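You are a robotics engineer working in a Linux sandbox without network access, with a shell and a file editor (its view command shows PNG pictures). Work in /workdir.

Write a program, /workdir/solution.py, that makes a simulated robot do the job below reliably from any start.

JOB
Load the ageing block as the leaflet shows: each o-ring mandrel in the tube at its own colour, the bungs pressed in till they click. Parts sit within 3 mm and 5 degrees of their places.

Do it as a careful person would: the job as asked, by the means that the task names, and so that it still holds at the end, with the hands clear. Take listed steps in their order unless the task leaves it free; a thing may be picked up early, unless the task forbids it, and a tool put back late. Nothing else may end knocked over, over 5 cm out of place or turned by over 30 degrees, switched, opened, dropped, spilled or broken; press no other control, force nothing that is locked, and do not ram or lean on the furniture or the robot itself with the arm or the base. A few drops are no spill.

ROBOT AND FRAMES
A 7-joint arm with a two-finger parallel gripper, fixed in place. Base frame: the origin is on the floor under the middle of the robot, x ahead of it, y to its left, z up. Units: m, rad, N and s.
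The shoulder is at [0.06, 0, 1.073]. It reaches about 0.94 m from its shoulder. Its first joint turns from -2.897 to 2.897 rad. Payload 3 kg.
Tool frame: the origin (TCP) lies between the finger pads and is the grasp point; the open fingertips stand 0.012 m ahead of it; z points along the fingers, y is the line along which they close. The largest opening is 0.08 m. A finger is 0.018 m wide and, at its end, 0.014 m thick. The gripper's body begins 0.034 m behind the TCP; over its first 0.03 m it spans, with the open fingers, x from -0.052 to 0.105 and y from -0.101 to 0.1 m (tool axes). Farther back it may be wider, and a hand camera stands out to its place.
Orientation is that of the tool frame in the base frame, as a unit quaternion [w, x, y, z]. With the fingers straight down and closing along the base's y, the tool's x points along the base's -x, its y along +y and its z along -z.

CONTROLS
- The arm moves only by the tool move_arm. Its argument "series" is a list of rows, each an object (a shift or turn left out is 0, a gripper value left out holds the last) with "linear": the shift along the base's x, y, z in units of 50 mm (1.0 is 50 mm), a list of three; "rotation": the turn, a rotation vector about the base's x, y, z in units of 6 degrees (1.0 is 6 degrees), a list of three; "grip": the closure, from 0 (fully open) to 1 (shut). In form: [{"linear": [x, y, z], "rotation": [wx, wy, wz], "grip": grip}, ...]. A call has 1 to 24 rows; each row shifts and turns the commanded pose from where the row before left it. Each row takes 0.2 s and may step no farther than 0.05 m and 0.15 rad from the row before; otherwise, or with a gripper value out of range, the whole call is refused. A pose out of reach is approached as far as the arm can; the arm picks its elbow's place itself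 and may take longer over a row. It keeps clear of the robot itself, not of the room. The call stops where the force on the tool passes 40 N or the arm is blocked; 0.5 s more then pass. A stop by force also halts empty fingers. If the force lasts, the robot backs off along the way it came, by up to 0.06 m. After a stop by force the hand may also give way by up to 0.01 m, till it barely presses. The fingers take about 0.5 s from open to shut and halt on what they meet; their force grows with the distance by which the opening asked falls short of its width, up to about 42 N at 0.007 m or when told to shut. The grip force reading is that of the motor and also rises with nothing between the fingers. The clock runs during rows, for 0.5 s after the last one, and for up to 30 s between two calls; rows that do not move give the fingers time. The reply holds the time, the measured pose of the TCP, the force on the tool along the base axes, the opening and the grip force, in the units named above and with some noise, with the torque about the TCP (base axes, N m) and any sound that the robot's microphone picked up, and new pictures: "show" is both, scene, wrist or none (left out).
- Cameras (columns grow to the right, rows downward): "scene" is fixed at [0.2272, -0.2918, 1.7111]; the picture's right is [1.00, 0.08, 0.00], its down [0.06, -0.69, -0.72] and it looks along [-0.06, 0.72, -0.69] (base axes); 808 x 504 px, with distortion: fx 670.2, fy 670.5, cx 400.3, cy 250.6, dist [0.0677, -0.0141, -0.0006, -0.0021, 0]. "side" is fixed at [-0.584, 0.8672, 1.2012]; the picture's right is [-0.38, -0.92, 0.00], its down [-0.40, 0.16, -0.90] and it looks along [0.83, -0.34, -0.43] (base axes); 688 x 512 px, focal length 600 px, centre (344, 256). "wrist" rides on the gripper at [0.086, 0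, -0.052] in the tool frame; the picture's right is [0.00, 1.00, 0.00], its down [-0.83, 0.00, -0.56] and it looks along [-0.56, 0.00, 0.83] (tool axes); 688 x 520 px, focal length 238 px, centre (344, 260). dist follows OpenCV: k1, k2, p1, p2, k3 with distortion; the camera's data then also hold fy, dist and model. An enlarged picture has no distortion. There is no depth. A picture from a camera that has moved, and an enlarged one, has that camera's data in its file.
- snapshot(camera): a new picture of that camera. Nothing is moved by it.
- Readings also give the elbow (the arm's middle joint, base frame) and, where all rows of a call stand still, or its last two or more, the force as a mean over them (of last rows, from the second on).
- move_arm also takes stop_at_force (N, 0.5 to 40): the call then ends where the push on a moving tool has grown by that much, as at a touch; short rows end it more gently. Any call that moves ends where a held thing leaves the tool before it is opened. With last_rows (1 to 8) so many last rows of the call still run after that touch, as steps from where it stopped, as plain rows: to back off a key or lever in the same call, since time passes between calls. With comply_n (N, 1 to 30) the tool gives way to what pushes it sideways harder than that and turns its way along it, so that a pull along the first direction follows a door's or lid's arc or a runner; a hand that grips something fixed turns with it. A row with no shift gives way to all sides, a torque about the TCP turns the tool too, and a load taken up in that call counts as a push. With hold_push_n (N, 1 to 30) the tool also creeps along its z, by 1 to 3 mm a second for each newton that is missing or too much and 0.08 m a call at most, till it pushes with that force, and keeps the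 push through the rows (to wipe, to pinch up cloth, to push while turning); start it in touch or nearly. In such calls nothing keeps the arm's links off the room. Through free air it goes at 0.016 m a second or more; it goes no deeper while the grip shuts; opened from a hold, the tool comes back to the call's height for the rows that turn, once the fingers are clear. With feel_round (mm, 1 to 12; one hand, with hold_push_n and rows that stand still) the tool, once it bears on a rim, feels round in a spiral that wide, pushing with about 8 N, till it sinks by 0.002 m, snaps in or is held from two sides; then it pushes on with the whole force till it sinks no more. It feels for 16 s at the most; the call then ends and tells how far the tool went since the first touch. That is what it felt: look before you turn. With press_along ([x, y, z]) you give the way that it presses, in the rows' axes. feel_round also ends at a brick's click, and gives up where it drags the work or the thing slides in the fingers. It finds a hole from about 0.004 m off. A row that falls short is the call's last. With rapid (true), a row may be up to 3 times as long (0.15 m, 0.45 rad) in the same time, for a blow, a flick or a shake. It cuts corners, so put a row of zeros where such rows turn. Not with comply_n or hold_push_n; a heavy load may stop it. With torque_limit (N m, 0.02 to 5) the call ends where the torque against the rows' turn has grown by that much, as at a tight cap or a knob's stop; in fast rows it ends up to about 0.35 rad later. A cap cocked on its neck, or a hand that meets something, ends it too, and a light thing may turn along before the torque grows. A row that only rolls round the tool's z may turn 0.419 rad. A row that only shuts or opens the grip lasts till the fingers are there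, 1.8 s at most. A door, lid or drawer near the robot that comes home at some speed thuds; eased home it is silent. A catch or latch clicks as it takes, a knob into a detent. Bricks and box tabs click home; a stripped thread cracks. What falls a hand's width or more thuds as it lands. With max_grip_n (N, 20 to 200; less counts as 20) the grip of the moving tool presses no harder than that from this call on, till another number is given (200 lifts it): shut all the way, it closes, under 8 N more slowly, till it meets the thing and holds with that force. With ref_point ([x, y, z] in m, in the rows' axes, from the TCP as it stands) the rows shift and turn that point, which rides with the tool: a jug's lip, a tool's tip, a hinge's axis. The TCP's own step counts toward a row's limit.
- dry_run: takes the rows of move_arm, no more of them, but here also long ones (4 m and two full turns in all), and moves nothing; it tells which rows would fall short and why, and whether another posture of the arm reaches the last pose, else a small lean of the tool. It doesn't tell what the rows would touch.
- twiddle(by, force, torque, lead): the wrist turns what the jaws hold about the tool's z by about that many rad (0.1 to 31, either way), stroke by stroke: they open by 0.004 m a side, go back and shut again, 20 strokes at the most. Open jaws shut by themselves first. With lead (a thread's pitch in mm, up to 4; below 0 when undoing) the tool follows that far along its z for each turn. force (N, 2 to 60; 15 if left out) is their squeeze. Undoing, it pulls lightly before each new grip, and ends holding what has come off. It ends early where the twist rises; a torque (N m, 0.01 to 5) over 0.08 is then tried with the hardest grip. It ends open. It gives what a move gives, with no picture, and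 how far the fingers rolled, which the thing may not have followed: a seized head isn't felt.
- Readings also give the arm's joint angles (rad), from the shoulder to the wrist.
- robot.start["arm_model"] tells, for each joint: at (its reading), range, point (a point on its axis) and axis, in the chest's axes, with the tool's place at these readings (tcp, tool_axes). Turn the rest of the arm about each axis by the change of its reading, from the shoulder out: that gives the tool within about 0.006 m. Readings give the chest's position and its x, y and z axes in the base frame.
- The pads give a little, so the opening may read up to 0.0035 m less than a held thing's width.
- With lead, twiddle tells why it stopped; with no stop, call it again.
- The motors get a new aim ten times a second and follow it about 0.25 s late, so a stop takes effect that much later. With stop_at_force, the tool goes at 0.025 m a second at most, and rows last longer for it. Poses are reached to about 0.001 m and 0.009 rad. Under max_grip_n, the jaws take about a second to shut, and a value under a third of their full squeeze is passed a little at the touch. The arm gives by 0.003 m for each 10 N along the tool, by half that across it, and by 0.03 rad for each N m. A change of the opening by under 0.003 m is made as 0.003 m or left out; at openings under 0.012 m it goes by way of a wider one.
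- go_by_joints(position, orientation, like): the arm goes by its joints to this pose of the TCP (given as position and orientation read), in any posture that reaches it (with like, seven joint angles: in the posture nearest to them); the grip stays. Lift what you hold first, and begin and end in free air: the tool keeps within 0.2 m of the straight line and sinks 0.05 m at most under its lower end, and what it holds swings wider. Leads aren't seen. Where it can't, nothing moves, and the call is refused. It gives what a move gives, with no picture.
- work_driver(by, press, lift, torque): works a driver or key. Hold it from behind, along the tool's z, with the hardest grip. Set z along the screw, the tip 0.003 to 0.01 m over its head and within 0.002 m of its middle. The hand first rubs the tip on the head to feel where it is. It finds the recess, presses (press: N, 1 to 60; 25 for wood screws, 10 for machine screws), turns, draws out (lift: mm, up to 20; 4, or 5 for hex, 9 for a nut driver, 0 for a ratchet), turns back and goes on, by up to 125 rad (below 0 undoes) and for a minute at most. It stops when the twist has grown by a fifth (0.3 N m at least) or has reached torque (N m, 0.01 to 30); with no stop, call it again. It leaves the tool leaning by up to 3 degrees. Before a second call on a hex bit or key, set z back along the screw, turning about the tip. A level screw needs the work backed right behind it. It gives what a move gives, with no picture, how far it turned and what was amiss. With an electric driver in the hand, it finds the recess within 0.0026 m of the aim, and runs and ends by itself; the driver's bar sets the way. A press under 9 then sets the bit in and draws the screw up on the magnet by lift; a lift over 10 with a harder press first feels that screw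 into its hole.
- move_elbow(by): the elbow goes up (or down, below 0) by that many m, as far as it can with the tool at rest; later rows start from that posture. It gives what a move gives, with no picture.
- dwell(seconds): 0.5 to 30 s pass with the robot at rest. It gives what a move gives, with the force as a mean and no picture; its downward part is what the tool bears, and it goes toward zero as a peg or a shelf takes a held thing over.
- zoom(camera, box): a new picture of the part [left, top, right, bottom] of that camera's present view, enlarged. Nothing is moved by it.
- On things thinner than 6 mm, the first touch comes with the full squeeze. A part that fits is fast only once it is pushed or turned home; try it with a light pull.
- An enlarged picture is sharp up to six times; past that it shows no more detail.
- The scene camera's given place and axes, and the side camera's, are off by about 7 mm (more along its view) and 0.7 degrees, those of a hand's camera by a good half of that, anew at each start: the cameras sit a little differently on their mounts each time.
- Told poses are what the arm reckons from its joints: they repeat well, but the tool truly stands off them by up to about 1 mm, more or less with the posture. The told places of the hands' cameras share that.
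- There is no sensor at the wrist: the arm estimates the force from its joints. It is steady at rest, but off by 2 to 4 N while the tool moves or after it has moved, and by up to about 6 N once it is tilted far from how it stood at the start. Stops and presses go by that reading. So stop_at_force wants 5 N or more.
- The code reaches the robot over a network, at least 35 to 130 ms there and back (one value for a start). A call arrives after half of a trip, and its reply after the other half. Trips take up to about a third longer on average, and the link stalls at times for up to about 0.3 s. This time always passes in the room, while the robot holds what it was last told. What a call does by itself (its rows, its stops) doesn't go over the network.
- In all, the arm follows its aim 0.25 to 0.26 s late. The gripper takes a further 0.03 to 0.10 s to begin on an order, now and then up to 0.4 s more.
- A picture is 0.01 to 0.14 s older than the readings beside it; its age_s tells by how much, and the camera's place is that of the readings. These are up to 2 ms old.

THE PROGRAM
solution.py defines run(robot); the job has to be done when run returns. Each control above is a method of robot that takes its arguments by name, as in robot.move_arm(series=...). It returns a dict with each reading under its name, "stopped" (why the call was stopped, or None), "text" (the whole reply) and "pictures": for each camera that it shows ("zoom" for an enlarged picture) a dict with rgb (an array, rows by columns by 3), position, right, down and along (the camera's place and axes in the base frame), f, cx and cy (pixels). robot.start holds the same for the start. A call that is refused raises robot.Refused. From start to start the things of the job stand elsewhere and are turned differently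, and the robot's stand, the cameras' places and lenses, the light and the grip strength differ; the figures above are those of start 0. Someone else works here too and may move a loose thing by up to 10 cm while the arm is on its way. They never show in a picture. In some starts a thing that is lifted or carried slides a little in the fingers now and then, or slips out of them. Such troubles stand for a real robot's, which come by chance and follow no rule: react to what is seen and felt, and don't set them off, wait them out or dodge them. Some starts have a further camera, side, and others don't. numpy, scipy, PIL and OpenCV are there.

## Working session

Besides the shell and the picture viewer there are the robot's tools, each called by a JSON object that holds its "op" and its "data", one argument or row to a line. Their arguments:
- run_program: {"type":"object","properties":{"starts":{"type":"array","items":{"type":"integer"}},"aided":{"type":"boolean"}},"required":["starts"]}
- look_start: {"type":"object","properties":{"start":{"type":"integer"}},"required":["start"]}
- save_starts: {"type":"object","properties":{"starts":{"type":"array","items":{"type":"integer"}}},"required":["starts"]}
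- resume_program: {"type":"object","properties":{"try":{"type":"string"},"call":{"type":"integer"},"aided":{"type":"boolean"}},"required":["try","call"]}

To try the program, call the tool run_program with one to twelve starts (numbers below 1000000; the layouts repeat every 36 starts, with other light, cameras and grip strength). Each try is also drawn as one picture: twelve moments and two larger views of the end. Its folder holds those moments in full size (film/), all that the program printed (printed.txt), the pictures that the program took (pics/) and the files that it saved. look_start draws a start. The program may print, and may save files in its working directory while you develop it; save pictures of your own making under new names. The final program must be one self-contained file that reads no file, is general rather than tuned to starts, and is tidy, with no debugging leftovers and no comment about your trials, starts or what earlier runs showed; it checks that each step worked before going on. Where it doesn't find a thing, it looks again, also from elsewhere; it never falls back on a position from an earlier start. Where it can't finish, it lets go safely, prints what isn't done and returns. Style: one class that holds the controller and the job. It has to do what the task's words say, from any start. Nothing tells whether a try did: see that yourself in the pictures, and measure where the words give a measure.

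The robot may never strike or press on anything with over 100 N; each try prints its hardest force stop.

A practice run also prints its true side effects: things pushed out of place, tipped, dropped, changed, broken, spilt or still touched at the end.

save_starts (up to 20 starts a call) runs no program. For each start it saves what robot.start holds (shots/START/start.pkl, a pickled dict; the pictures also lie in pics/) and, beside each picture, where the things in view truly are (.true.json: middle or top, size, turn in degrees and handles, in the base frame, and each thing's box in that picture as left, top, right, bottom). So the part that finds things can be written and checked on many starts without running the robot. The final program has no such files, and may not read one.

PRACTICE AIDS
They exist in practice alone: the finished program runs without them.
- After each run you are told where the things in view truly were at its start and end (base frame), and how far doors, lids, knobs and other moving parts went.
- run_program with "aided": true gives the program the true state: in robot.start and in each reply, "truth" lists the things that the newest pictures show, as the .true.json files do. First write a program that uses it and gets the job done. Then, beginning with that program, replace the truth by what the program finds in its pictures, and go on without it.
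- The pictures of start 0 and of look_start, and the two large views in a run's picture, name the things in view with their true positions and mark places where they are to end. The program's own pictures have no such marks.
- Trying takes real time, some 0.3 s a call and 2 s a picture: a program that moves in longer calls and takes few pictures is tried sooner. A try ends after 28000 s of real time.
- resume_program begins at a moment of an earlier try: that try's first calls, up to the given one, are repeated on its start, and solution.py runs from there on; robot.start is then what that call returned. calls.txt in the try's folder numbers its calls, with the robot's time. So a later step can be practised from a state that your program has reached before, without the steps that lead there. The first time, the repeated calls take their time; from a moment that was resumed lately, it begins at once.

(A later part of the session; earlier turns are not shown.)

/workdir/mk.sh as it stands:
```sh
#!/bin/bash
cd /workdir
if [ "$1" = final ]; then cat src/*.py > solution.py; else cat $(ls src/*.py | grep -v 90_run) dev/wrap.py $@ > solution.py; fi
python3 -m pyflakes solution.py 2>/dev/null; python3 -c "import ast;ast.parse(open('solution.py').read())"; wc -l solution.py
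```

```bash
cd /workdir; sed -n 272,460p src/60_ctrl.py
```

```text
    def inspect(self, point):
        """Looks for missing parts in enlarged pictures of the bench round a point; returns whether it found one."""
        views, count, (angle, radius) = [], len(self.parts), polar(point)
        for aside, ahead in ((0.0, 0.06), (0.16, -0.04), (0.0, -0.14), (-0.16, -0.04)):
            self.go_over(angle + aside / radius, radius + ahead)
            views.append(self.zoom(point + UP * 20 * MM, 0.115))
            views[-1].screens.append(block_box(self.block))
        for sort in self.missing():
            self.adopt(part for part in self.spot_closely(views, point, *sort) if part.score > SURE[part.kind].found)
        return len(self.parts) > count

    def spot_closely(self, views, point, kind, colour):
        """The parts of a sort that close views suggest: upright, lying or leaning, on the bench or on top of things."""
        spot_lying = scan_lying if kind == "pipe" else spot_fallen
        chart = make_chart(views, self.bench_colour, point, 0.12, self.bench, [self.leaflet, self.block_bounds()])
        parts = self.spot_upright(chart, kind, colour) + spot_lying(chart, kind, colour, self.is_free)
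        lying = sorted((part for part in parts if is_lying(part.pose)), key=lambda part: -part.score)
        for box in [block_box(self.block), *self.holders.values()]:
            for part in [part for part in lying if box_distance(box, middle_of(part)) < KINDS[kind].length / 2][:4:2]:
                parts += leaning(views, part, self.bench)
            if box_distance(box, point) < 0.12:
                chart = make_chart(views, self.bench_colour, point, 0.12, apply(box.pose, box.high)[2], [self.leaflet])
                parts += spot_lying(chart, kind, colour, lambda cell: box_distance(box, cell) < 1 * MM)
                parts += [part for part in spot_standing(chart, kind, colour) if box_distance(box, part.pose[:3, 3]) < 1 * MM]
        parts = sorted((part for part in parts if self.is_free(middle_of(part))), key=lambda part: -part.score)[:12]
        for part in parts:
            fit_in_space(views, part, self.floor_of(part))
        return parts

    def missing(self):
        """The sorts, each a kind and a colour, of which not all parts are known."""
        known = [(part.kind, part.colour) for part in self.parts + [self.held] * bool(self.held)]
        sorts = [(kind, colour) for kind in KINDS for colour in (STATIONS if kind == "mandrel" else [None])]
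        return [sort for sort in sorts if known.count(sort) < (1 if sort[1] else 4)]

    def spot_upright(self, chart, kind, colour):
        """The upright parts of a sort that a chart's views suggest. A pipe stands nowhere but in the stand."""
        if kind != "pipe":
            parts = spot_standing(chart, kind, colour)
            for part in filter(self.floor_of, parts):
                part.pose[2, 3] = self.bench + RACK_FLOOR
            return parts
        feet = lattice(*[[-PIPE_PITCH / 2, PIPE_PITCH / 2]] * 2, [5 * MM])
        return [confirm_part(chart.views, make_part(kind, make_pose(foot)), 4.5 * MM, self.bench + HOLDER_HEIGHT)
                for foot in (apply(self.holders["stand"].pose, feet) if "stand" in self.holders else [])]

    def is_in_area(self, point):
        """Whether a point lies on the part of the bench where the work is; nothing is known of the room beyond."""
        spots, margin = (self.block[None, :3, 3], 0.5) if self.bench_spots is None else (self.bench_spots, 0.2)
        return np.linalg.norm((spots - point)[:, :2], axis=1).min() < margin

    def is_free(self, point):
        """Whether a point is in the work area, and no known part, the block or the leaflet is there."""
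        return (self.is_in_area(point) and stretch(facing(point)) < WRIST_REACH + 0.17
                and min(box_distance(box, point) for box in (block_box(self.block), self.leaflet)) > 3 * MM
                and all(box_distance(part_box(part.kind, part.pose), point).min() > 3 * MM for part in self.parts))

    def adopt(self, candidates):
        """Adds the best of the candidates to the known parts, as long as such parts are missing."""
        for part in sorted(candidates, key=lambda part: -part.score):
            if (part.kind, part.colour) in self.missing() and self.is_free(middle_of(part)):
                self.parts.append(part)

    def forget(self, part):
        self.parts = [other for other in self.parts if other is not part]

    def floor_of(self, part):
        """The height up to which a part is hidden in its holder; zero outside one."""
        holder = self.holders.get({"tube": "rack", "pipe": "stand"}.get(part.kind))
        inside = holder and tilt_of(part.pose) < 10 * DEG and box_distance(holder, part.pose[:3, 3] + UP * 5 * MM) < 1 * MM
        return self.bench + HOLDER_HEIGHT if inside else 0.0

    def get_bearings(self, attempt):
        """Finds the block, calibrates the camera on it and maps the bench."""
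        self.find_block(use_hints=attempt < 2)
        views = self.tour((30 + 8 * attempt) * DEG)
        self.bench_colour = bench_colour(views, self.block)
        self.leaflet = spot_leaflet(views, self.bench_colour, self.block)
        self.calibrate_camera()
        for view in views:
            aim_view(view, self.mount)
        self.read_bench(views)
        self.search()
        feet = np.array([[*pose[:2, 3], self.bench] for pose in [self.block] + [part.pose for part in self.parts]])
        self.bench_spots = (feet[:, None] + feet).reshape(-1, 3) / 2

    def check_bench(self, view):
        """Raises where the view shows bare bench in the place of a known thing, once for each place."""
        bare = shade_map(view, self.bench_colour, "bench") * open_pixels(view, [self.block_bounds(), self.leaflet])
        things = [(name, apply(box.pose, lattice(*[[-0.01, 0.01]] * 2, [HOLDER_HEIGHT]))) for name, box in self.holders.items()]
        things += [(part.kind, apply(part.pose, KINDS[part.kind].body[:, None] * UP)) for part in self.parts
                   if part.station is None and part.kind != "pipe"]
        for name, points in things:
            if (np.linalg.norm(points[0] - view.eye) < 0.4 and sample(bare, project(view, points)).mean() > 0.6
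                    and all(np.linalg.norm(points[0] - other) > 10 * MM for other in self.doubted)):
                self.doubted.append(points[0])
                raise RuntimeError(f"a {name} isn't where it was")

    def measure(self, part, reach, share=1.0):
        """Measures a part from close by; `share` says how much of its usual edge support it has to have."""
        view = self.zoom(middle_of(part), KINDS[part.kind].length / 2 + 20 * MM)
        if part.station is None:
            pose, support = fit_resting(view, part, reach, self.floor_of(part), 0.7 * MM)
        else:
            pose, support = fit_seated(view, part, self.block, 0.9 * MM)
        if support < share * SURE[part.kind].close:
            self.lost_at = middle_of(part)
            self.dead_ends.append(self.lost_at)
            raise RuntimeError(f"the {part.kind} isn't where it was")
        part.pose = pose

    def is_seated(self, kind, station):
        """Looks from where the hand is whether a part is in its place, and if so takes it as loaded.

        A bung counts as soon as it stands in the tube's mouth.
        """
        model, proud = KINDS[kind], 6 * MM * (kind == "bung" and station not in self.clicked)
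        part = make_part(kind, make_pose(self.seat(kind, station) + UP * proud), STATIONS[station] if kind == "mandrel" else None)
        view = self.zoom(top_of(part) - UP * 20 * MM, 45 * MM)
        pose, support = fit_seated(view, part, self.block, 2 * MM + proud)
        offset = (pose - part.pose)[:3, 3]
        if support < SURE[kind].seated or np.hypot(*offset[:2]) > 6 * MM or abs(offset[2]) > 3 * MM + proud:
            return False
        part.pose = make_pose([*apply(pose, UP * model.length)[:2], (pose if proud else part.pose)[2, 3]])
        part.station = station
        self.parts.append(part)
        return True

    # Planning

    def seat(self, kind, station):
        """Where a part's foot belongs."""
        return apply(self.block, [STATION_X[station], HOLE_Y, KINDS[kind].seat])

    def release_pose(self, kind, station, grip, yaw):
        """The tool's pose when it lets go: at the seat, or as near as the fingers may come to the tube."""
        tool = make_pose(self.seat(kind, station), UP * yaw) @ np.linalg.inv(grip)
        if kind == "mandrel":
            rim = self.block[2, 3] + KINDS[kind].entry
            tool = raised(tool, 2.5 * MM - height_over(tip_box(tool, KINDS[kind].width), rim))
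        return tool

    def placings(self, kind, station, grip):
        """The tool's poses for setting a part in, with their costs, cheapest first. A bung wants room to twist."""
        obstacles = self.obstacles(self.loaded(station=station))
        tools = [self.release_pose(kind, station, grip, yaw) for yaw in np.arange(0, 360, 10) * DEG]
        costs = np.array([pose_cost(tool, KINDS[kind].width + RELEASE_GAP, obstacles, self.bench)
                          + (tool[:3, 1] @ self.block[:3, 1]) ** 4 for tool in tools])
        if kind == "bung":
            room = sum(np.cumprod([np.roll(costs, side * step) < np.inf for step in range(1, 10)], axis=0).sum(0)
                       for side in (-1, 1))
            costs += np.maximum(10 - room, 0)
        return cheapest(zip(costs, tools))

    def parkings(self, kind, grip, obstacles):
        """The tool's poses for putting a part down on open bench, best of all upright, and its poses after that."""
        model, options, spots = KINDS[kind], [], self.bench_spots
        low = obstacles[obstacles[:, 2] < self.bench + 0.1]
        room = np.array([np.linalg.norm((low - spot)[:, :2], axis=1).min() - abs(polar(spot)[1] - 0.48) / 4 for spot in spots])
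        for _ in range(3):
            spot = spots[room.argmax()]
            room[np.linalg.norm(spots - spot, axis=1) < 50 * MM] = -1
            for tilt, side, yaw in itertools.product((*model.rights, 90, 105), (-1, 1), np.arange(0, 360, 20) * DEG):
                pose = rest_pose(kind, spot, side * tilt * DEG, yaw)
                tool = pose @ np.linalg.inv(grip)
                fall = max(0.0, 3 * MM - height_over(hand_box(tool, model.width), self.bench))
                if fall > (4 if tilt < 90 else 15) * MM or clearance(part_box(kind, pose), obstacles) < 10 * MM:
                    continue
                cost = pose_cost(raised(tool, fall), model.width + GRASP_GAP, obstacles, self.bench) + tilt / 10 + fall * 200
                rest = rest_pose(kind, spot, side * model.falls[0] * DEG * (tilt >= 90), yaw)
                if tilt >= 90 and cost < np.inf:
                    cost += 5 + min(pose_cost(regrasp, model.width + GRASP_GAP, obstacles, self.bench) for regrasp
                                    in grasps(make_part(kind, rest), -45 * DEG, self.bench) if regrasp[:3, 2] @ rest[:3, 2] < 0)
                options.append((cost, raised(tool, fall), rest))
        return cheapest(options)

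    def choose_grasp(self, kind, station):
        """The part to take next for a station, the tool's pose in that part's frame, and the fingers' opening.

        A fallen part that can't go straight to the station is taken so that it can be put down better.
        """
        colour = STATIONS[station] if kind == "mandrel" else None
        candidates = [part for part in self.parts if (part.kind, part.colour, part.station) == (kind, colour, None)]
        if not candidates:
            raise RuntimeError(f"no {kind} is to be seen")
        for goal, tight in ((station, False), (None, False), (None, True)):
            options = []
            for lean in LEANS:
                if options and min(option[0] for option in options) < 16 * (1 - np.cos(lean)):
```

```bash
cd /workdir; cat src/10_head.py src/15_parts.py src/20_geom.py src/30_view.py src/35_hand.py
```

```text
"""Loads the tube ageing block: tubes, mandrels by colour, bungs, vent pipes.

Everything is located with the hand camera, which is first calibrated on the block.
Parts are found by their colours and measured by fitting their outlines to edges.
Grasps and paths are chosen against a model of the hand and of what stands on the bench.
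A pose is a 4 x 4 matrix; a part's frame has its origin in the foot and z along its axis.
"""
import functools
import itertools
from types import SimpleNamespace as Record

import cv2
import numpy as np
from scipy.optimize import least_squares
from scipy.spatial.transform import Rotation

MM = 0.001
DEG = np.pi / 180
UP = np.array([0.0, 0.0, 1.0])

# The robot.
SHOULDER = np.array([0.06, 0.0, 1.073])
CAMERA_MOUNT = np.array([0.086, 0.0, -0.052])
FULL_OPENING = 80 * MM
FINGERTIP, FINGER_WIDTH = 12 * MM, 18 * MM
WRIST_BEHIND, WRIST_ASIDE, WRIST_REACH = 0.207, 0.088, 0.705
WRIST_RANGE = (-100 * DEG, 190 * DEG)
ROW_SHIFT, ROW_TURN = 35 * MM, 0.12
GRASP_GAP, TIGHT_GAP, RELEASE_GAP = 16 * MM, 5 * MM, 8 * MM
LEANS = np.array([0, 12, -12, 24, -24, 32, -32, 39, -39, 45, -45, 50, -50]) * DEG

# The bench's height only guides the first look; the views from above clear the leaflet by this height.
USUAL_BENCH_HEIGHT = 0.73
OVERHEAD = 0.31

# The block; its frame lies in the middle of its top, with x along the stations.
STATIONS = ("red", "black", "blue", "green")
BLOCK_SIZE = np.array([240, 75, 55]) * MM
STATION_X = (np.arange(4) - 1.5) * 57.2 * MM
HOLE_Y, HOLE_RADIUS, HOLE_DEPTH = 9 * MM, 16.8 * MM, 40 * MM
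PATCH_Y, PATCH_SIZE = -23.5 * MM, np.array([38, 19]) * MM

# The leaflet's face: width, length up the slope, lean from the vertical.
LEAFLET_WIDTH, LEAFLET_LENGTH, LEAFLET_LEAN = 0.425, 0.303, 30 * DEG

# Which way each material's logarithmic RGB differs from a neutral grey.
TINTS = {
    "red": (0.8, -0.35, -0.45),
    "green": (-0.45, 0.8, -0.35),
    "blue": (-0.7, 0.0, 0.7),
    "black": (-0.4, -0.4, -0.4),
    "rubber": (0.6, 0.2, -0.8),
    "glass": (-0.8, 0.55, 0.25),
    "band": (0.5, 0.0, -0.5),
    "plain": (0.0, 0.0, 0.0),
}

# Colours as they differ from the bench's: brightness, red over green, yellow over blue; and their spread.
SHADE_AXES = np.array([[1 / 3, 1 / 3, 1 / 3], [1, -1, 0], [0.5, 0.5, -1]], np.float32)
SHADES = {
    "bench": ((-0.05, 0.0, 0.0), (0.2, 0.035, 0.045)),
    "card": ((-0.2, 0.075, 0.135), (0.5, 0.04, 0.055)),
    "slate": ((-0.6, 0.02, 0.04), (0.3, 0.04, 0.045)),
    "glass": ((-0.55, -0.16, 0.02), (0.4, 0.07, 0.08)),
    "rubber": ((-0.25, 0.18, 0.44), (0.35, 0.08, 0.14)),
    "red": ((-0.8, 0.65, 0.52), (0.7, 0.25, 0.22)),
    "green": ((-0.9, -0.35, 0.2), (0.6, 0.17, 0.11)),
    "blue": ((-0.8, -0.22, -0.43), (0.6, 0.14, 0.2)),
    "black": ((-1.6, 0.05, 0.06), (0.55, 0.1, 0.1)),
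}

# The square holders of tubes and pipes.
HOLDER_WIDTHS, HOLDER_HEIGHT = {"rack": 110 * MM, "stand": 70 * MM}, 22 * MM
RACK_PITCH, RACK_FLOOR, PIPE_PITCH = 62 * MM, 4 * MM, 46 * MM

# The grid on which views of the bench are compared.
CELL = 3 * MM

# The sideways nudges to try in setting a part in, along the tool's x and y.
NUDGES = np.array([(0, 0), (0, 0), (2, 0), (-2, 0), (0, 2), (0, -2), (4, 0), (-4, 0)]) * MM

# How far a bung is twisted, and how high over its seat; then the forces of each push, and how far it goes on after them.
TWIST, TWIST_HEIGHT = 85 * DEG, 6 * MM
PUSHES = (((16, 25), 0.0), ((16, 25, 30), 0.0), ((16, 25, 30), 2 * MM), ((16, 25, 30), 3.5 * MM))

# The share of its width that a bung keeps where it gives in the grip.
BUNG_SQUASH = 0.81


def o_ring(height):
    """Profile corners of one ring on a mandrel, and of the stem above it."""
    corners = [(9 + 2.4 * np.sin(angle), height - 2.4 * np.cos(angle), "own") for angle in np.arange(-1, 8) * 30 * DEG]
    return [(6.8, height - 1, "own"), *corners, (6.8, height + 1, "plain")]


# The parts are turned shapes, listed in the leaflet's order. A profile runs from the foot to the top:
# radius and height in mm, and the material from there on ("own" is a mandrel's colour).
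# hold, width: how far from the foot the fingers take it, and how wide it is there.
# entry, seat: over the block's top, the rim that the foot passes and where the foot ends up.
# body, core: heights at which its shade shows, and within what radius.
# falls: the tilts in degrees at which it may lie. rights: those from which it stands up when let go.
KINDS = {
    "tube": Record(
        profile=[(0, 0, "glass"), (14, 0, "glass"), (15, 1.5, "glass"), (15, 73, "band"), (15, 79, "glass"),
                 (15, 85, "glass"), (0, 85, "glass")],
        length=85 * MM, radius=15 * MM, hold=76 * MM, width=30 * MM, entry=0.0, seat=-40 * MM,
        shade="glass", body=np.array([12, 30, 48, 66]) * MM, core=12 * MM,
        falls=(90, 180), rights=(0,)),
    "mandrel": Record(
        profile=[(0, 0, "plain"), (11, 0, "plain"), (12, 1, "plain"), (12, 4.5, "plain"), (6.8, 4.5, "plain"),
                 *o_ring(14.5), *o_ring(26.5), *o_ring(38.5), (6.8, 48, "own"), (6.95, 48.2, "own"),
                 (6.95, 63, "own"), (6.05, 64, "own"), (0, 64, "own")],
        length=64 * MM, radius=12 * MM, hold=62 * MM, width=14 * MM, entry=45 * MM, seat=-36 * MM,
        shade=None, body=np.array([27, 39, 52, 62]) * MM, core=6 * MM,
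        falls=(91, 180), rights=(0,)),
    "bung": Record(
        profile=[(0, 0, "rubber"), (11, 0, "rubber"), (12.7, 6, "rubber"), (12.7, 12.5, "rubber"),
                 (16.5, 12.5, "rubber"), (16.5, 23, "rubber"), (15.6, 24, "rubber"), (5.65, 24, "rubber"),
                 (4.4, 20, "rubber"), (4.4, 5, "rubber"), (0, 5, "rubber")],
        length=24 * MM, radius=16.5 * MM, hold=22 * MM, width=33 * MM, entry=45 * MM, seat=33 * MM,
        shade="rubber", body=np.array([22]) * MM, core=15 * MM,
        falls=(90, 70, 180), rights=(0, 10, 20)),
    "pipe": Record(
        profile=[(0, 0, "plain"), (3.2, 0, "plain"), (4, 1.2, "plain"), (4, 17, "plain"), (7, 17, "plain"),
                 (7, 28, "plain"), (4, 28, "plain"), (4, 62, "plain"), (2.9, 62, "black"), (2.9, 50, "black"),
                 (0, 50, "black")],
        length=62 * MM, radius=7 * MM, hold=52 * MM, width=8 * MM, entry=57 * MM, seat=40 * MM,
        shade="slate", body=np.array([23, 40, 55]) * MM, core=4 * MM,
        falls=(93, 82), rights=()),
}

# The least edge support for a part seen from afar, in a search, from close by and in its seat;
# and by how much another pose in the fingers has to fit better to count as a slide.
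SURE = {
    "tube": Record(afar=0.3, found=0.27, close=0.28, seated=0.3, slid=0.1),
    "mandrel": Record(afar=0.5, found=0.4, close=0.45, seated=0.27, slid=0.06),
    "bung": Record(afar=0.66, found=0.52, close=0.55, seated=0.5, slid=0.15),
    "pipe": Record(afar=0.36, found=0.42, close=0.5, seated=0.45, slid=0.1),
}
def make_pose(position, turn=(0.0, 0.0, 0.0)):
    """The pose with this position and rotation (a matrix or a rotation vector)."""
    pose = np.eye(4)
    pose[:3, :3] = turn if np.ndim(turn) == 2 else Rotation.from_rotvec(turn).as_matrix()
    pose[:3, 3] = position
    return pose


def raised(pose, height):
    return make_pose(UP * height) @ pose


def apply(pose, points):
    return np.asarray(points) @ pose[:3, :3].T + pose[:3, 3]


def unit(vectors):
    vectors = np.asarray(vectors, float)
    return vectors / (np.linalg.norm(vectors, axis=-1, keepdims=True) + 1e-12)


def wrap(angle):
    return (angle + np.pi) % (2 * np.pi) - np.pi


def heading(angle):
    return np.stack([np.cos(angle), np.sin(angle), np.zeros_like(angle)], axis=-1)


def bearing(point):
    """The direction in which a point lies from the shoulder."""
    return np.arctan2(point[1] - SHOULDER[1], point[0] - SHOULDER[0])


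def polar(point):
    """A point's bearing, and its level distance from the shoulder."""
    return bearing(point), np.hypot(*(point - SHOULDER)[:2])


def tool_axes(yaw, lean=0.0):
    """Fingers down and the camera towards yaw; a lean tips the fingers away from the camera."""
    x = heading(yaw)
    upright = np.column_stack([x, np.cross(-UP, x), -UP])
    return upright @ Rotation.from_rotvec([0, -lean, 0]).as_matrix()


def lattice(*axes):
    """All combinations of the given values, one to a row."""
    return np.stack(np.meshgrid(*axes, indexing="ij"), axis=-1).reshape(-1, len(axes))


def span(reach, step):
    count = int(round(reach / step))
    return np.arange(-count, count + 1) * step


def make_view(picture):
    """A picture with its camera; `log` holds the logarithm of its colours, `screens` the boxes that hide things."""
    return Record(
        log=np.log(picture["rgb"].astype(np.float32) + 12),
        eye=np.array(picture["position"], float),
        axes=np.array([picture["right"], picture["down"], picture["along"]], float),
        focal=picture["f"],
        centre=np.array([picture["cx"], picture["cy"]]) - 0.5,
        radial=np.array(picture.get("dist", (0.0, 0.0)))[:2],
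        tool=None,
        screens=[],
        slopes={},
    )


def project(view, points):
    """Pixel coordinates; far outside the picture for points behind the camera."""
    local = (points - view.eye) @ view.axes.T
    flat = local[..., :2] / np.maximum(local[..., 2:], 1e-3)
    if view.radial.any():
        r2 = np.minimum((flat**2).sum(-1, keepdims=True), 1.0)
        flat = flat * (1 + view.radial[0] * r2 + view.radial[1] * r2**2)
    return np.where(local[..., 2:] > 1e-3, flat * view.focal + view.centre, -1e4)


def pixel_size(view, point):
    return max((point - view.eye) @ view.axes[2], 0.02) / view.focal


def in_picture(view, pixels, margin=1):
    height, width = view.log.shape[:2]
    return ((pixels > margin) & (pixels < (width - 1 - margin, height - 1 - margin))).all(-1)


def sample(image, pixels):
    """The image's values at pixels of any shape; zero outside it."""
    flat = np.clip(pixels.reshape(-1, 2), -1e4, 1e4).astype(np.float32)
    padded = np.resize(flat, (len(flat) // 1024 + 1, 1024, 2))
    values = cv2.remap(image, padded, None, cv2.INTER_LINEAR)
    return values.reshape(-1, *image.shape[2:])[: len(flat)].reshape(*pixels.shape[:-1], *image.shape[2:])


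def ramp(value, low, high):
    return np.clip((value - low) / (high - low), 0, 1)


def peaks(score, floor, distance):
    """Indices of a map's local maxima over the floor, best first."""
    size = 2 * distance + 1
    tops = cv2.dilate(score.astype(np.float32), np.ones((size, size), np.uint8))
    found = np.argwhere((score.astype(np.float32) >= tops) & (score > floor))
    kept = []
    for index in found[np.argsort(-score[tuple(found.T)])]:
        if all(np.abs(index - other).max() > distance for other in kept):
            kept.append(index)
    return kept


def block_likeness(view, poses):
    """How well the four patches stand out, each in its colour, from a pale top at each pose."""
    inside = lattice([-11 * MM, 0, 11 * MM], [-3 * MM, 3 * MM], [0.0])
    beside = lattice([-27.5 * MM, 27.5 * MM], [-3 * MM, 3 * MM], [0.0])
    patches = lattice(STATION_X, [PATCH_Y], [0.0])[:, None] + np.vstack([inside, beside])
    points = np.einsum("nij,ksj->nksi", poses[:, :3, :3], patches) + poses[:, None, None, :3, 3]
    pixels = project(view, points)
    colours = sample(view.log, pixels)
    step = colours[:, :, : len(inside)] - colours[:, :, len(inside):].mean(2, keepdims=True)
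    tinted = (step * np.array([TINTS[name] for name in STATIONS])[:, None]).sum(-1)
    likeness = ramp(tinted, 0.05, 0.45) * ramp(-step.mean(-1), 0.1, 0.4)
    return (likeness.mean(2) * in_picture(view, pixels).all(2)).prod(1) ** 0.25


def spot_block(view, height):
    """The likeliest pose of the block's top in one picture, and its likeness."""
    xs = ys = span(1.0, 5 * MM)
    cells = lattice(xs, ys, [height])
    blueness = sample(view.log, project(view, cells)) @ TINTS["blue"]
    blueness = cv2.blur(blueness.reshape(len(xs), len(ys)).astype(np.float32), (3, 3))
    blueness -= cv2.blur(blueness, (15, 15))
    spots = [np.array([xs[i], ys[j], height]) for i, j in peaks(blueness, 0.1, 3)[:40]]
    blue_patch = make_pose([-STATION_X[STATIONS.index("blue")], -PATCH_Y, 0])
    turns = np.array([make_pose([0, 0, 0], UP * yaw) @ blue_patch for yaw in np.arange(0, 360, 2) * DEG])
    best = (0.0, None)
    for spot in spots:
        poses = np.concatenate([make_pose(spot + shift) @ turns for shift in lattice(*[span(4 * MM, 4 * MM)] * 2, [0])])
        likeness = block_likeness(view, poses)
        if likeness.max() > best[0]:
            best = (likeness.max(), poses[likeness >= 0.98 * likeness.max()].mean(0))
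    if best[1] is None:
        return best
    return best[0], make_pose(best[1][:3, 3], UP * np.arctan2(best[1][1, 0], best[1][0, 0]))


def make_box(pose, low, high):
    """A box by its corners in the frame of a pose; with rows of corners, several boxes."""
    return Record(pose=pose, low=np.array(low, float), high=np.array(high, float))


def hand_box(tool, opening, rows=slice(None)):
    """The hand as boxes, or some of them. The fingers come last."""
    gap = opening / 2 / MM
    boxes = np.array([
        [(-22, -102, -75), (22, 102, -34)],
        [(-33, -102, -122), (33, 102, -75)],
        [(-53, -18, -88), (-22, 18, -41)],
        [(65, -22, -88), (117, 22, -40)],
        [(22, -8, -102), (75, 8, -68)],
        [(-80, -85, -260), (80, 85, -104)],
        [(-11, gap, -34), (11, gap + 27, -14)],
        [(-11, -gap - 27, -34), (11, -gap, -14)],
        [(-10, gap, -14), (10, gap + 19, -5)],
        [(-10, -gap - 19, -14), (10, -gap, -5)],
        [(-9, gap, -5), (9, gap + 14, 12)],
        [(-9, -gap - 14, -5), (9, -gap, 12)],
    ]) * MM
    return make_box(tool, boxes[rows, 0], boxes[rows, 1])


def tip_box(tool, opening):
    return hand_box(tool, opening, slice(-2, None))


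def hand_view(picture, tool, opening, mount):
    """A view of the hand camera, placed by the tool's pose and the calibrated mount."""
    view = make_view(picture)
    view.tool, view.opening, view.told_axes = tool, opening, view.axes
    aim_view(view, mount)
    return view


def aim_view(view, mount):
    view.eye = apply(view.tool, CAMERA_MOUNT + mount[:3])
    view.axes = Rotation.from_rotvec(mount[3:]).as_matrix() @ view.told_axes


def hidden_by(view, box, points):
    """Which points have the box between them and the eye."""
    to_box = np.linalg.inv(box.pose)
    eye = apply(to_box, view.eye)
    rays = (apply(to_box, points) - eye)[..., None, :]
    rays = np.where(np.abs(rays) < 1e-9, 1e-9, rays)
    first, second = (box.low - eye) / rays, (box.high - eye) / rays
    enter, leave = np.minimum(first, second).max(-1), np.maximum(first, second).min(-1)
    return ((enter < leave) & (enter > 0) & (enter < 1)).any(-1)


def hidden_by_hand(view, points):
    if view.tool is None:
        return np.zeros(points.shape[:-1], bool)
    hand = hand_box(view.tool, view.opening + 3 * MM, [0, 6, 7, 8, 9, 10, 11])
    return hidden_by(view, make_box(view.tool, hand.low - 1 * MM, hand.high + 1 * MM), points)
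```

```bash
cd /workdir; cat dev/wrap.py dev/x_drop.py dev/bungs.sh dev/mkresume.py; ls runs | tail -20
```

```text
import pickle, time, traceback
np.set_printoptions(precision=1, suppress=True, linewidth=200)
LOG = []
LINES = []
MUTE = []
DROP = {}
LIMIT = [9]
def say(*a):
    LINES.append(" ".join(str(x) for x in a))

class Proxy:
    def __init__(s, robot):
        s._r = robot; s.start = robot.start; s.Refused = robot.Refused; s.n = 0; s.texts = []; s.truth = robot.start.get("truth"); s.t = 0; s.fmax = 0
    def __getattr__(s, name):
        f = getattr(s._r, name)
        def g(**k):
            r = f(**k); s.n += 1
            if r.get("truth"): s.truth = r["truth"]
            s.t = r.get("t", s.t); s.fmax = max(s.fmax, r.get("force", [0, 0, 0])[2])
            s.texts.append(f"#{s.n} {name} { {a: (len(b) if a == 'series' else b) for a, b in k.items()} } " + " | ".join(f"{a}={r[a]}" for a in r if a not in ("text", "pictures", "truth", "chest position", "chest axes", "elbow", "moment", "orientation") and r[a] is not None and not a.startswith("joints allow")))
            if name == "dry_run": s.texts.append(r["text"])
            if r.get("heard"): say("   heard", r["heard"], "call", s.n)
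            if r.get("stopped") and "as much as was asked" not in r["stopped"]: say("   STOP", s.n, r["stopped"][:150])
            return r
        return g

def _wrapfit(name):
    f = globals()[name]
    def g(view, *a, **k):
        import copy
        a0 = copy.deepcopy(a)
        pose, sup = f(view, *a, **k)
        if MUTE: return pose, sup
        LOG.append((name, view.call, view.tool, view.opening, view.mount, None, a0, k, pose, sup))
        if name == "fit_held":
            G = np.linalg.inv(view.tool) @ pose; L = [0, 0, KINDS[a[0].kind].length]
            say(f"   held#{view.call} {sup:.2f} dfoot", (G - a[1])[:3, 3] * 1e3, "dtop", (apply(G, L) - apply(a[1], L)) * 1e3)
        elif name == "fit_resting":
            L = [0, 0, KINDS[a[0].kind].length]
            say(f"   {a[0].kind}#{view.call} {sup:.2f} dfoot", (pose - a0[0].pose)[:3, 3] * 1e3, "dtop", (apply(pose, L) - apply(a0[0].pose, L)) * 1e3)
        else:
            say(f"   block#{view.call} {sup:.2f} d", (pose - a0[0])[:3, 3] * 1e3)
        return pose, sup
    globals()[name] = g
for _n in ("fit_held", "fit_resting", "fit_block"): _wrapfit(_n)

class Probe(BlockLoader):
    def tag(s, v):
        v.call = s.robot.n; v.mount = s.mount; LOG.append(("view", v.call, v.tool, v.opening)); return v
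    def look(s): return s.tag(super().look())
    def zoom(s, *a): return s.tag(super().zoom(*a))
    def read_bench(s, views):
        LOG.append(("read_bench", [v.call for v in views], pickle.loads(pickle.dumps({k: v for k, v in vars(s).items() if k != "robot"})), s.robot.truth))
        super().read_bench(views)
        say("bench", list(s.holders), " ".join(f"{(p.colour or p.kind)[:3]}{'' if p.pose[2,2]>.9 else '~'}:{p.score:.2f}" for p in s.parts if p.station is None), "call", s.robot.n)
        for p in [p for p in s.leads if (p.kind, p.colour) in s.missing() and s.is_free(middle_of(p))][:4]: say("   lead", p.kind, round(p.score, 2), middle_of(p) * 1e3, "tilt", round(tilt_of(p.pose) / DEG), "yaw", round(yaw_of(p.pose) / DEG))
    def choose_grasp(s, kind, station):
        t = time.time(); part, hold, op = super().choose_grasp(kind, station); tool = part.pose @ hold
        say(f"{kind} {station} tilt {round(tilt_of(part.pose) / DEG)} call {s.robot.n} t {s.robot.t}: at", (part.pose[:3, 3] * 1e3).round(), "turn", round(wrist_turn(tool) / DEG), "lean", round(np.arcsin(-tool[2, 0]) / DEG), "hold", (hold[:3, 3] * 1e3).round(), "open", round(op * 1e3), "plan s", round(time.time() - t, 1))
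        return part, hold, op
    def load(s, attempt, kind, station):
        LOG.append(("state", s.robot.n, pickle.loads(pickle.dumps({k: v for k, v in vars(s).items() if k != "robot"})), kind, station, attempt))
        s.now = (kind, station)
        super().load(attempt, kind, station)
    def persist(s, tries, *a):
        return super().persist(min(tries, LIMIT[0]), *a)
    def approach(s, station):
        s.dropping = DROP.pop(s.now, None)
        return super().approach(station)
    def glide(s, poses, opening=None, from_row=0):
        if getattr(s, "dropping", None) is not None and s.held:
            k, s.dropping = min(s.dropping, len(poses) - 1), None
            w = KINDS[s.held.kind].width; kind = s.held.kind; s.held = None
            s.follow(poses[:k + 1], w + 8 * MM, k - 1)
            s.lost_at = s.tool[:3, 3]; say("DROPPED at", s.lost_at * 1e3)
            raise RuntimeError(f"the {kind} was dropped for the test")
        super().glide(poses, opening, from_row)
    def note(s, reply):
        if getattr(s, "robot", None) is not None and s.robot.texts and s.robot.texts[-1].split()[1] == "move_elbow": say("   elbow", np.round(s.joints, 2), "->", np.round(reply["joint angles"], 2))
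        return super().note(reply)
    def inspect(s, point):
        n = s.robot.n; t = time.time(); st = pickle.loads(pickle.dumps({k: v for k, v in vars(s).items() if k != "robot"}))
        say("inspect", point * 1e3, "missing", s.missing()); MUTE.append(1)
        try: r = super().inspect(point)
        finally: MUTE.pop()
        LOG.append(("inspect", [l[1] for l in LOG if l[0] == "view" and l[1] > n], st, point, s.robot.truth))
        say("   ->", r, "calls", n, s.robot.n, "s", round(time.time() - t))
        return r
    def adopt(s, candidates):
        n = len(s.parts); super().adopt(candidates)
        if MUTE:
            for p in s.parts[n:]: say("   found", p.kind, p.colour, round(p.score, 2), middle_of(p) * 1e3, "tilt", round(tilt_of(p.pose) / DEG), "yaw", round(yaw_of(p.pose) / DEG))
    def insert(s, station):
        r = super().insert(station)
        kind = s.held.kind
        say("   in: turn", round(wrist_turn(s.tool) / DEG), "foot-seat", ((s.tool @ s.grip)[:3, 3] - s.seat(kind, station)) * 1e3, "w", s.opening)
        return r
    def put_down(s):
        say("put down call", s.robot.n); super().put_down(); p = s.parts[-1]; say("   rest", p.pose[:3, 3] * 1e3, "tilt", round(tilt_of(p.pose) / DEG))
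    def is_seated(s, kind, station):
        r = super().is_seated(kind, station)
        if not r: say("   not seated", kind, station)
        return r
    def push(s, *a):
        say("   pushed: from", round(((s.tool @ s.grip)[2, 3] - s.seat("bung", 0)[2]) * 1e3, 1), s.force.round())
        super().push(*a)
        say("   pushed", max(a[0]), "foot z", round(((s.tool @ s.grip)[2, 3] - s.seat("bung", 0)[2]) * 1e3, 1), "turn", round(wrist_turn(s.tool) / DEG), "snapped", s.snapped, "Fmax", s.robot.fmax); s.robot.fmax = 0

def print(*a):
    say("!!", *a); NOTES.append(f"[{PROXY.n}] " + " ".join(str(x) for x in a))
NOTES = []
STATE = None
EXPERIMENT = lambda job: job.do_job()

def run(robot):
    global PROXY
    import builtins
    PROXY = Proxy(robot); t = time.time()
    if STATE:
        import base64, zlib
        PROXY.start = {**robot.move_arm(series=[{}]), "pictures": robot.snapshot(camera="wrist")["pictures"]}
    job = Probe(PROXY)
    if STATE:
        vars(job).update({k: v for k, v in pickle.loads(zlib.decompress(base64.b64decode(STATE))).items() if k not in ("tool", "opening", "force")})
        Probe.get_bearings = lambda s, attempt: None
    try:
        EXPERIMENT(job)
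    except Exception:
        NOTES.append(traceback.format_exc()[-900:])
    open("detail.txt", "w").write("\n".join(LINES + NOTES)); open("texts.txt", "w").write("\n".join(PROXY.texts))
    pickle.dump(LOG, open("log.pkl", "wb"))
    builtins.print("\n".join(NOTES[-12:])); builtins.print("loaded", len(job.loaded()), "clicked", len(job.clicked), "calls", PROXY.n, "real", round(time.time() - t))


def EXPERIMENT(job):
    rng = np.random.default_rng(int(abs(job.robot.start["pictures"]["scene"]["position"][0]) * 1e6))
    LIMIT[0] = 3
    for kind in KINDS:
        for station in rng.permutation(4)[:2]:
            DROP[(kind, int(station))] = int(rng.integers(3, 11))
    say(DROP)
    job.do_job()
for d in "$@"; do echo -n "$d"; awk '/^bung [0-9]/{f=1} /^pipe [0-9]/{f=0} f' $d/detail.txt | grep  "pushed\|^bung [0-9]\|in: \|Setback" | sed -E 's/ tilt .*: at .*//; s/snapped//; s/foot-seat//; s/foot z/z/; s/turn /t/; s/False/-/; s/True/SNAP/; s/Fmax /F/; s/pushed /p/; s/ w 0.0/ w/' | tr -s ' ' | awk '/^bung/{printf "\n"} {printf "%s;", $0}' | cut -c1-600; echo; done
# mkresume.py RUN INDEX [experiment.py]: solution.py that goes on from the INDEXth load of RUN
import sys,pickle,base64,zlib,subprocess
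run,index=sys.argv[1],int(sys.argv[2])
st=[l for l in pickle.load(open(f'/workdir/runs/{run}/log.pkl','rb')) if l[0]=='state'][index]
subprocess.run(['/workdir/mk.sh'])
with open('/workdir/solution.py','a') as f:
    f.write(f"\nSTATE = {base64.b64encode(zlib.compress(pickle.dumps(st[2])))!r}\n")
    if len(sys.argv)>3: f.write(open(sys.argv[3]).read())
print('resume at call',st[1])
026_start46
027_start46
028_start46
029_start46
029_start53
029_start74
029_start76
029_start77
029_start78
030_start46
031_start46
031_start80
031_start81
031_start82
032_start46
032_start81
032_start82
032_start83
032_start84
032_start85
```

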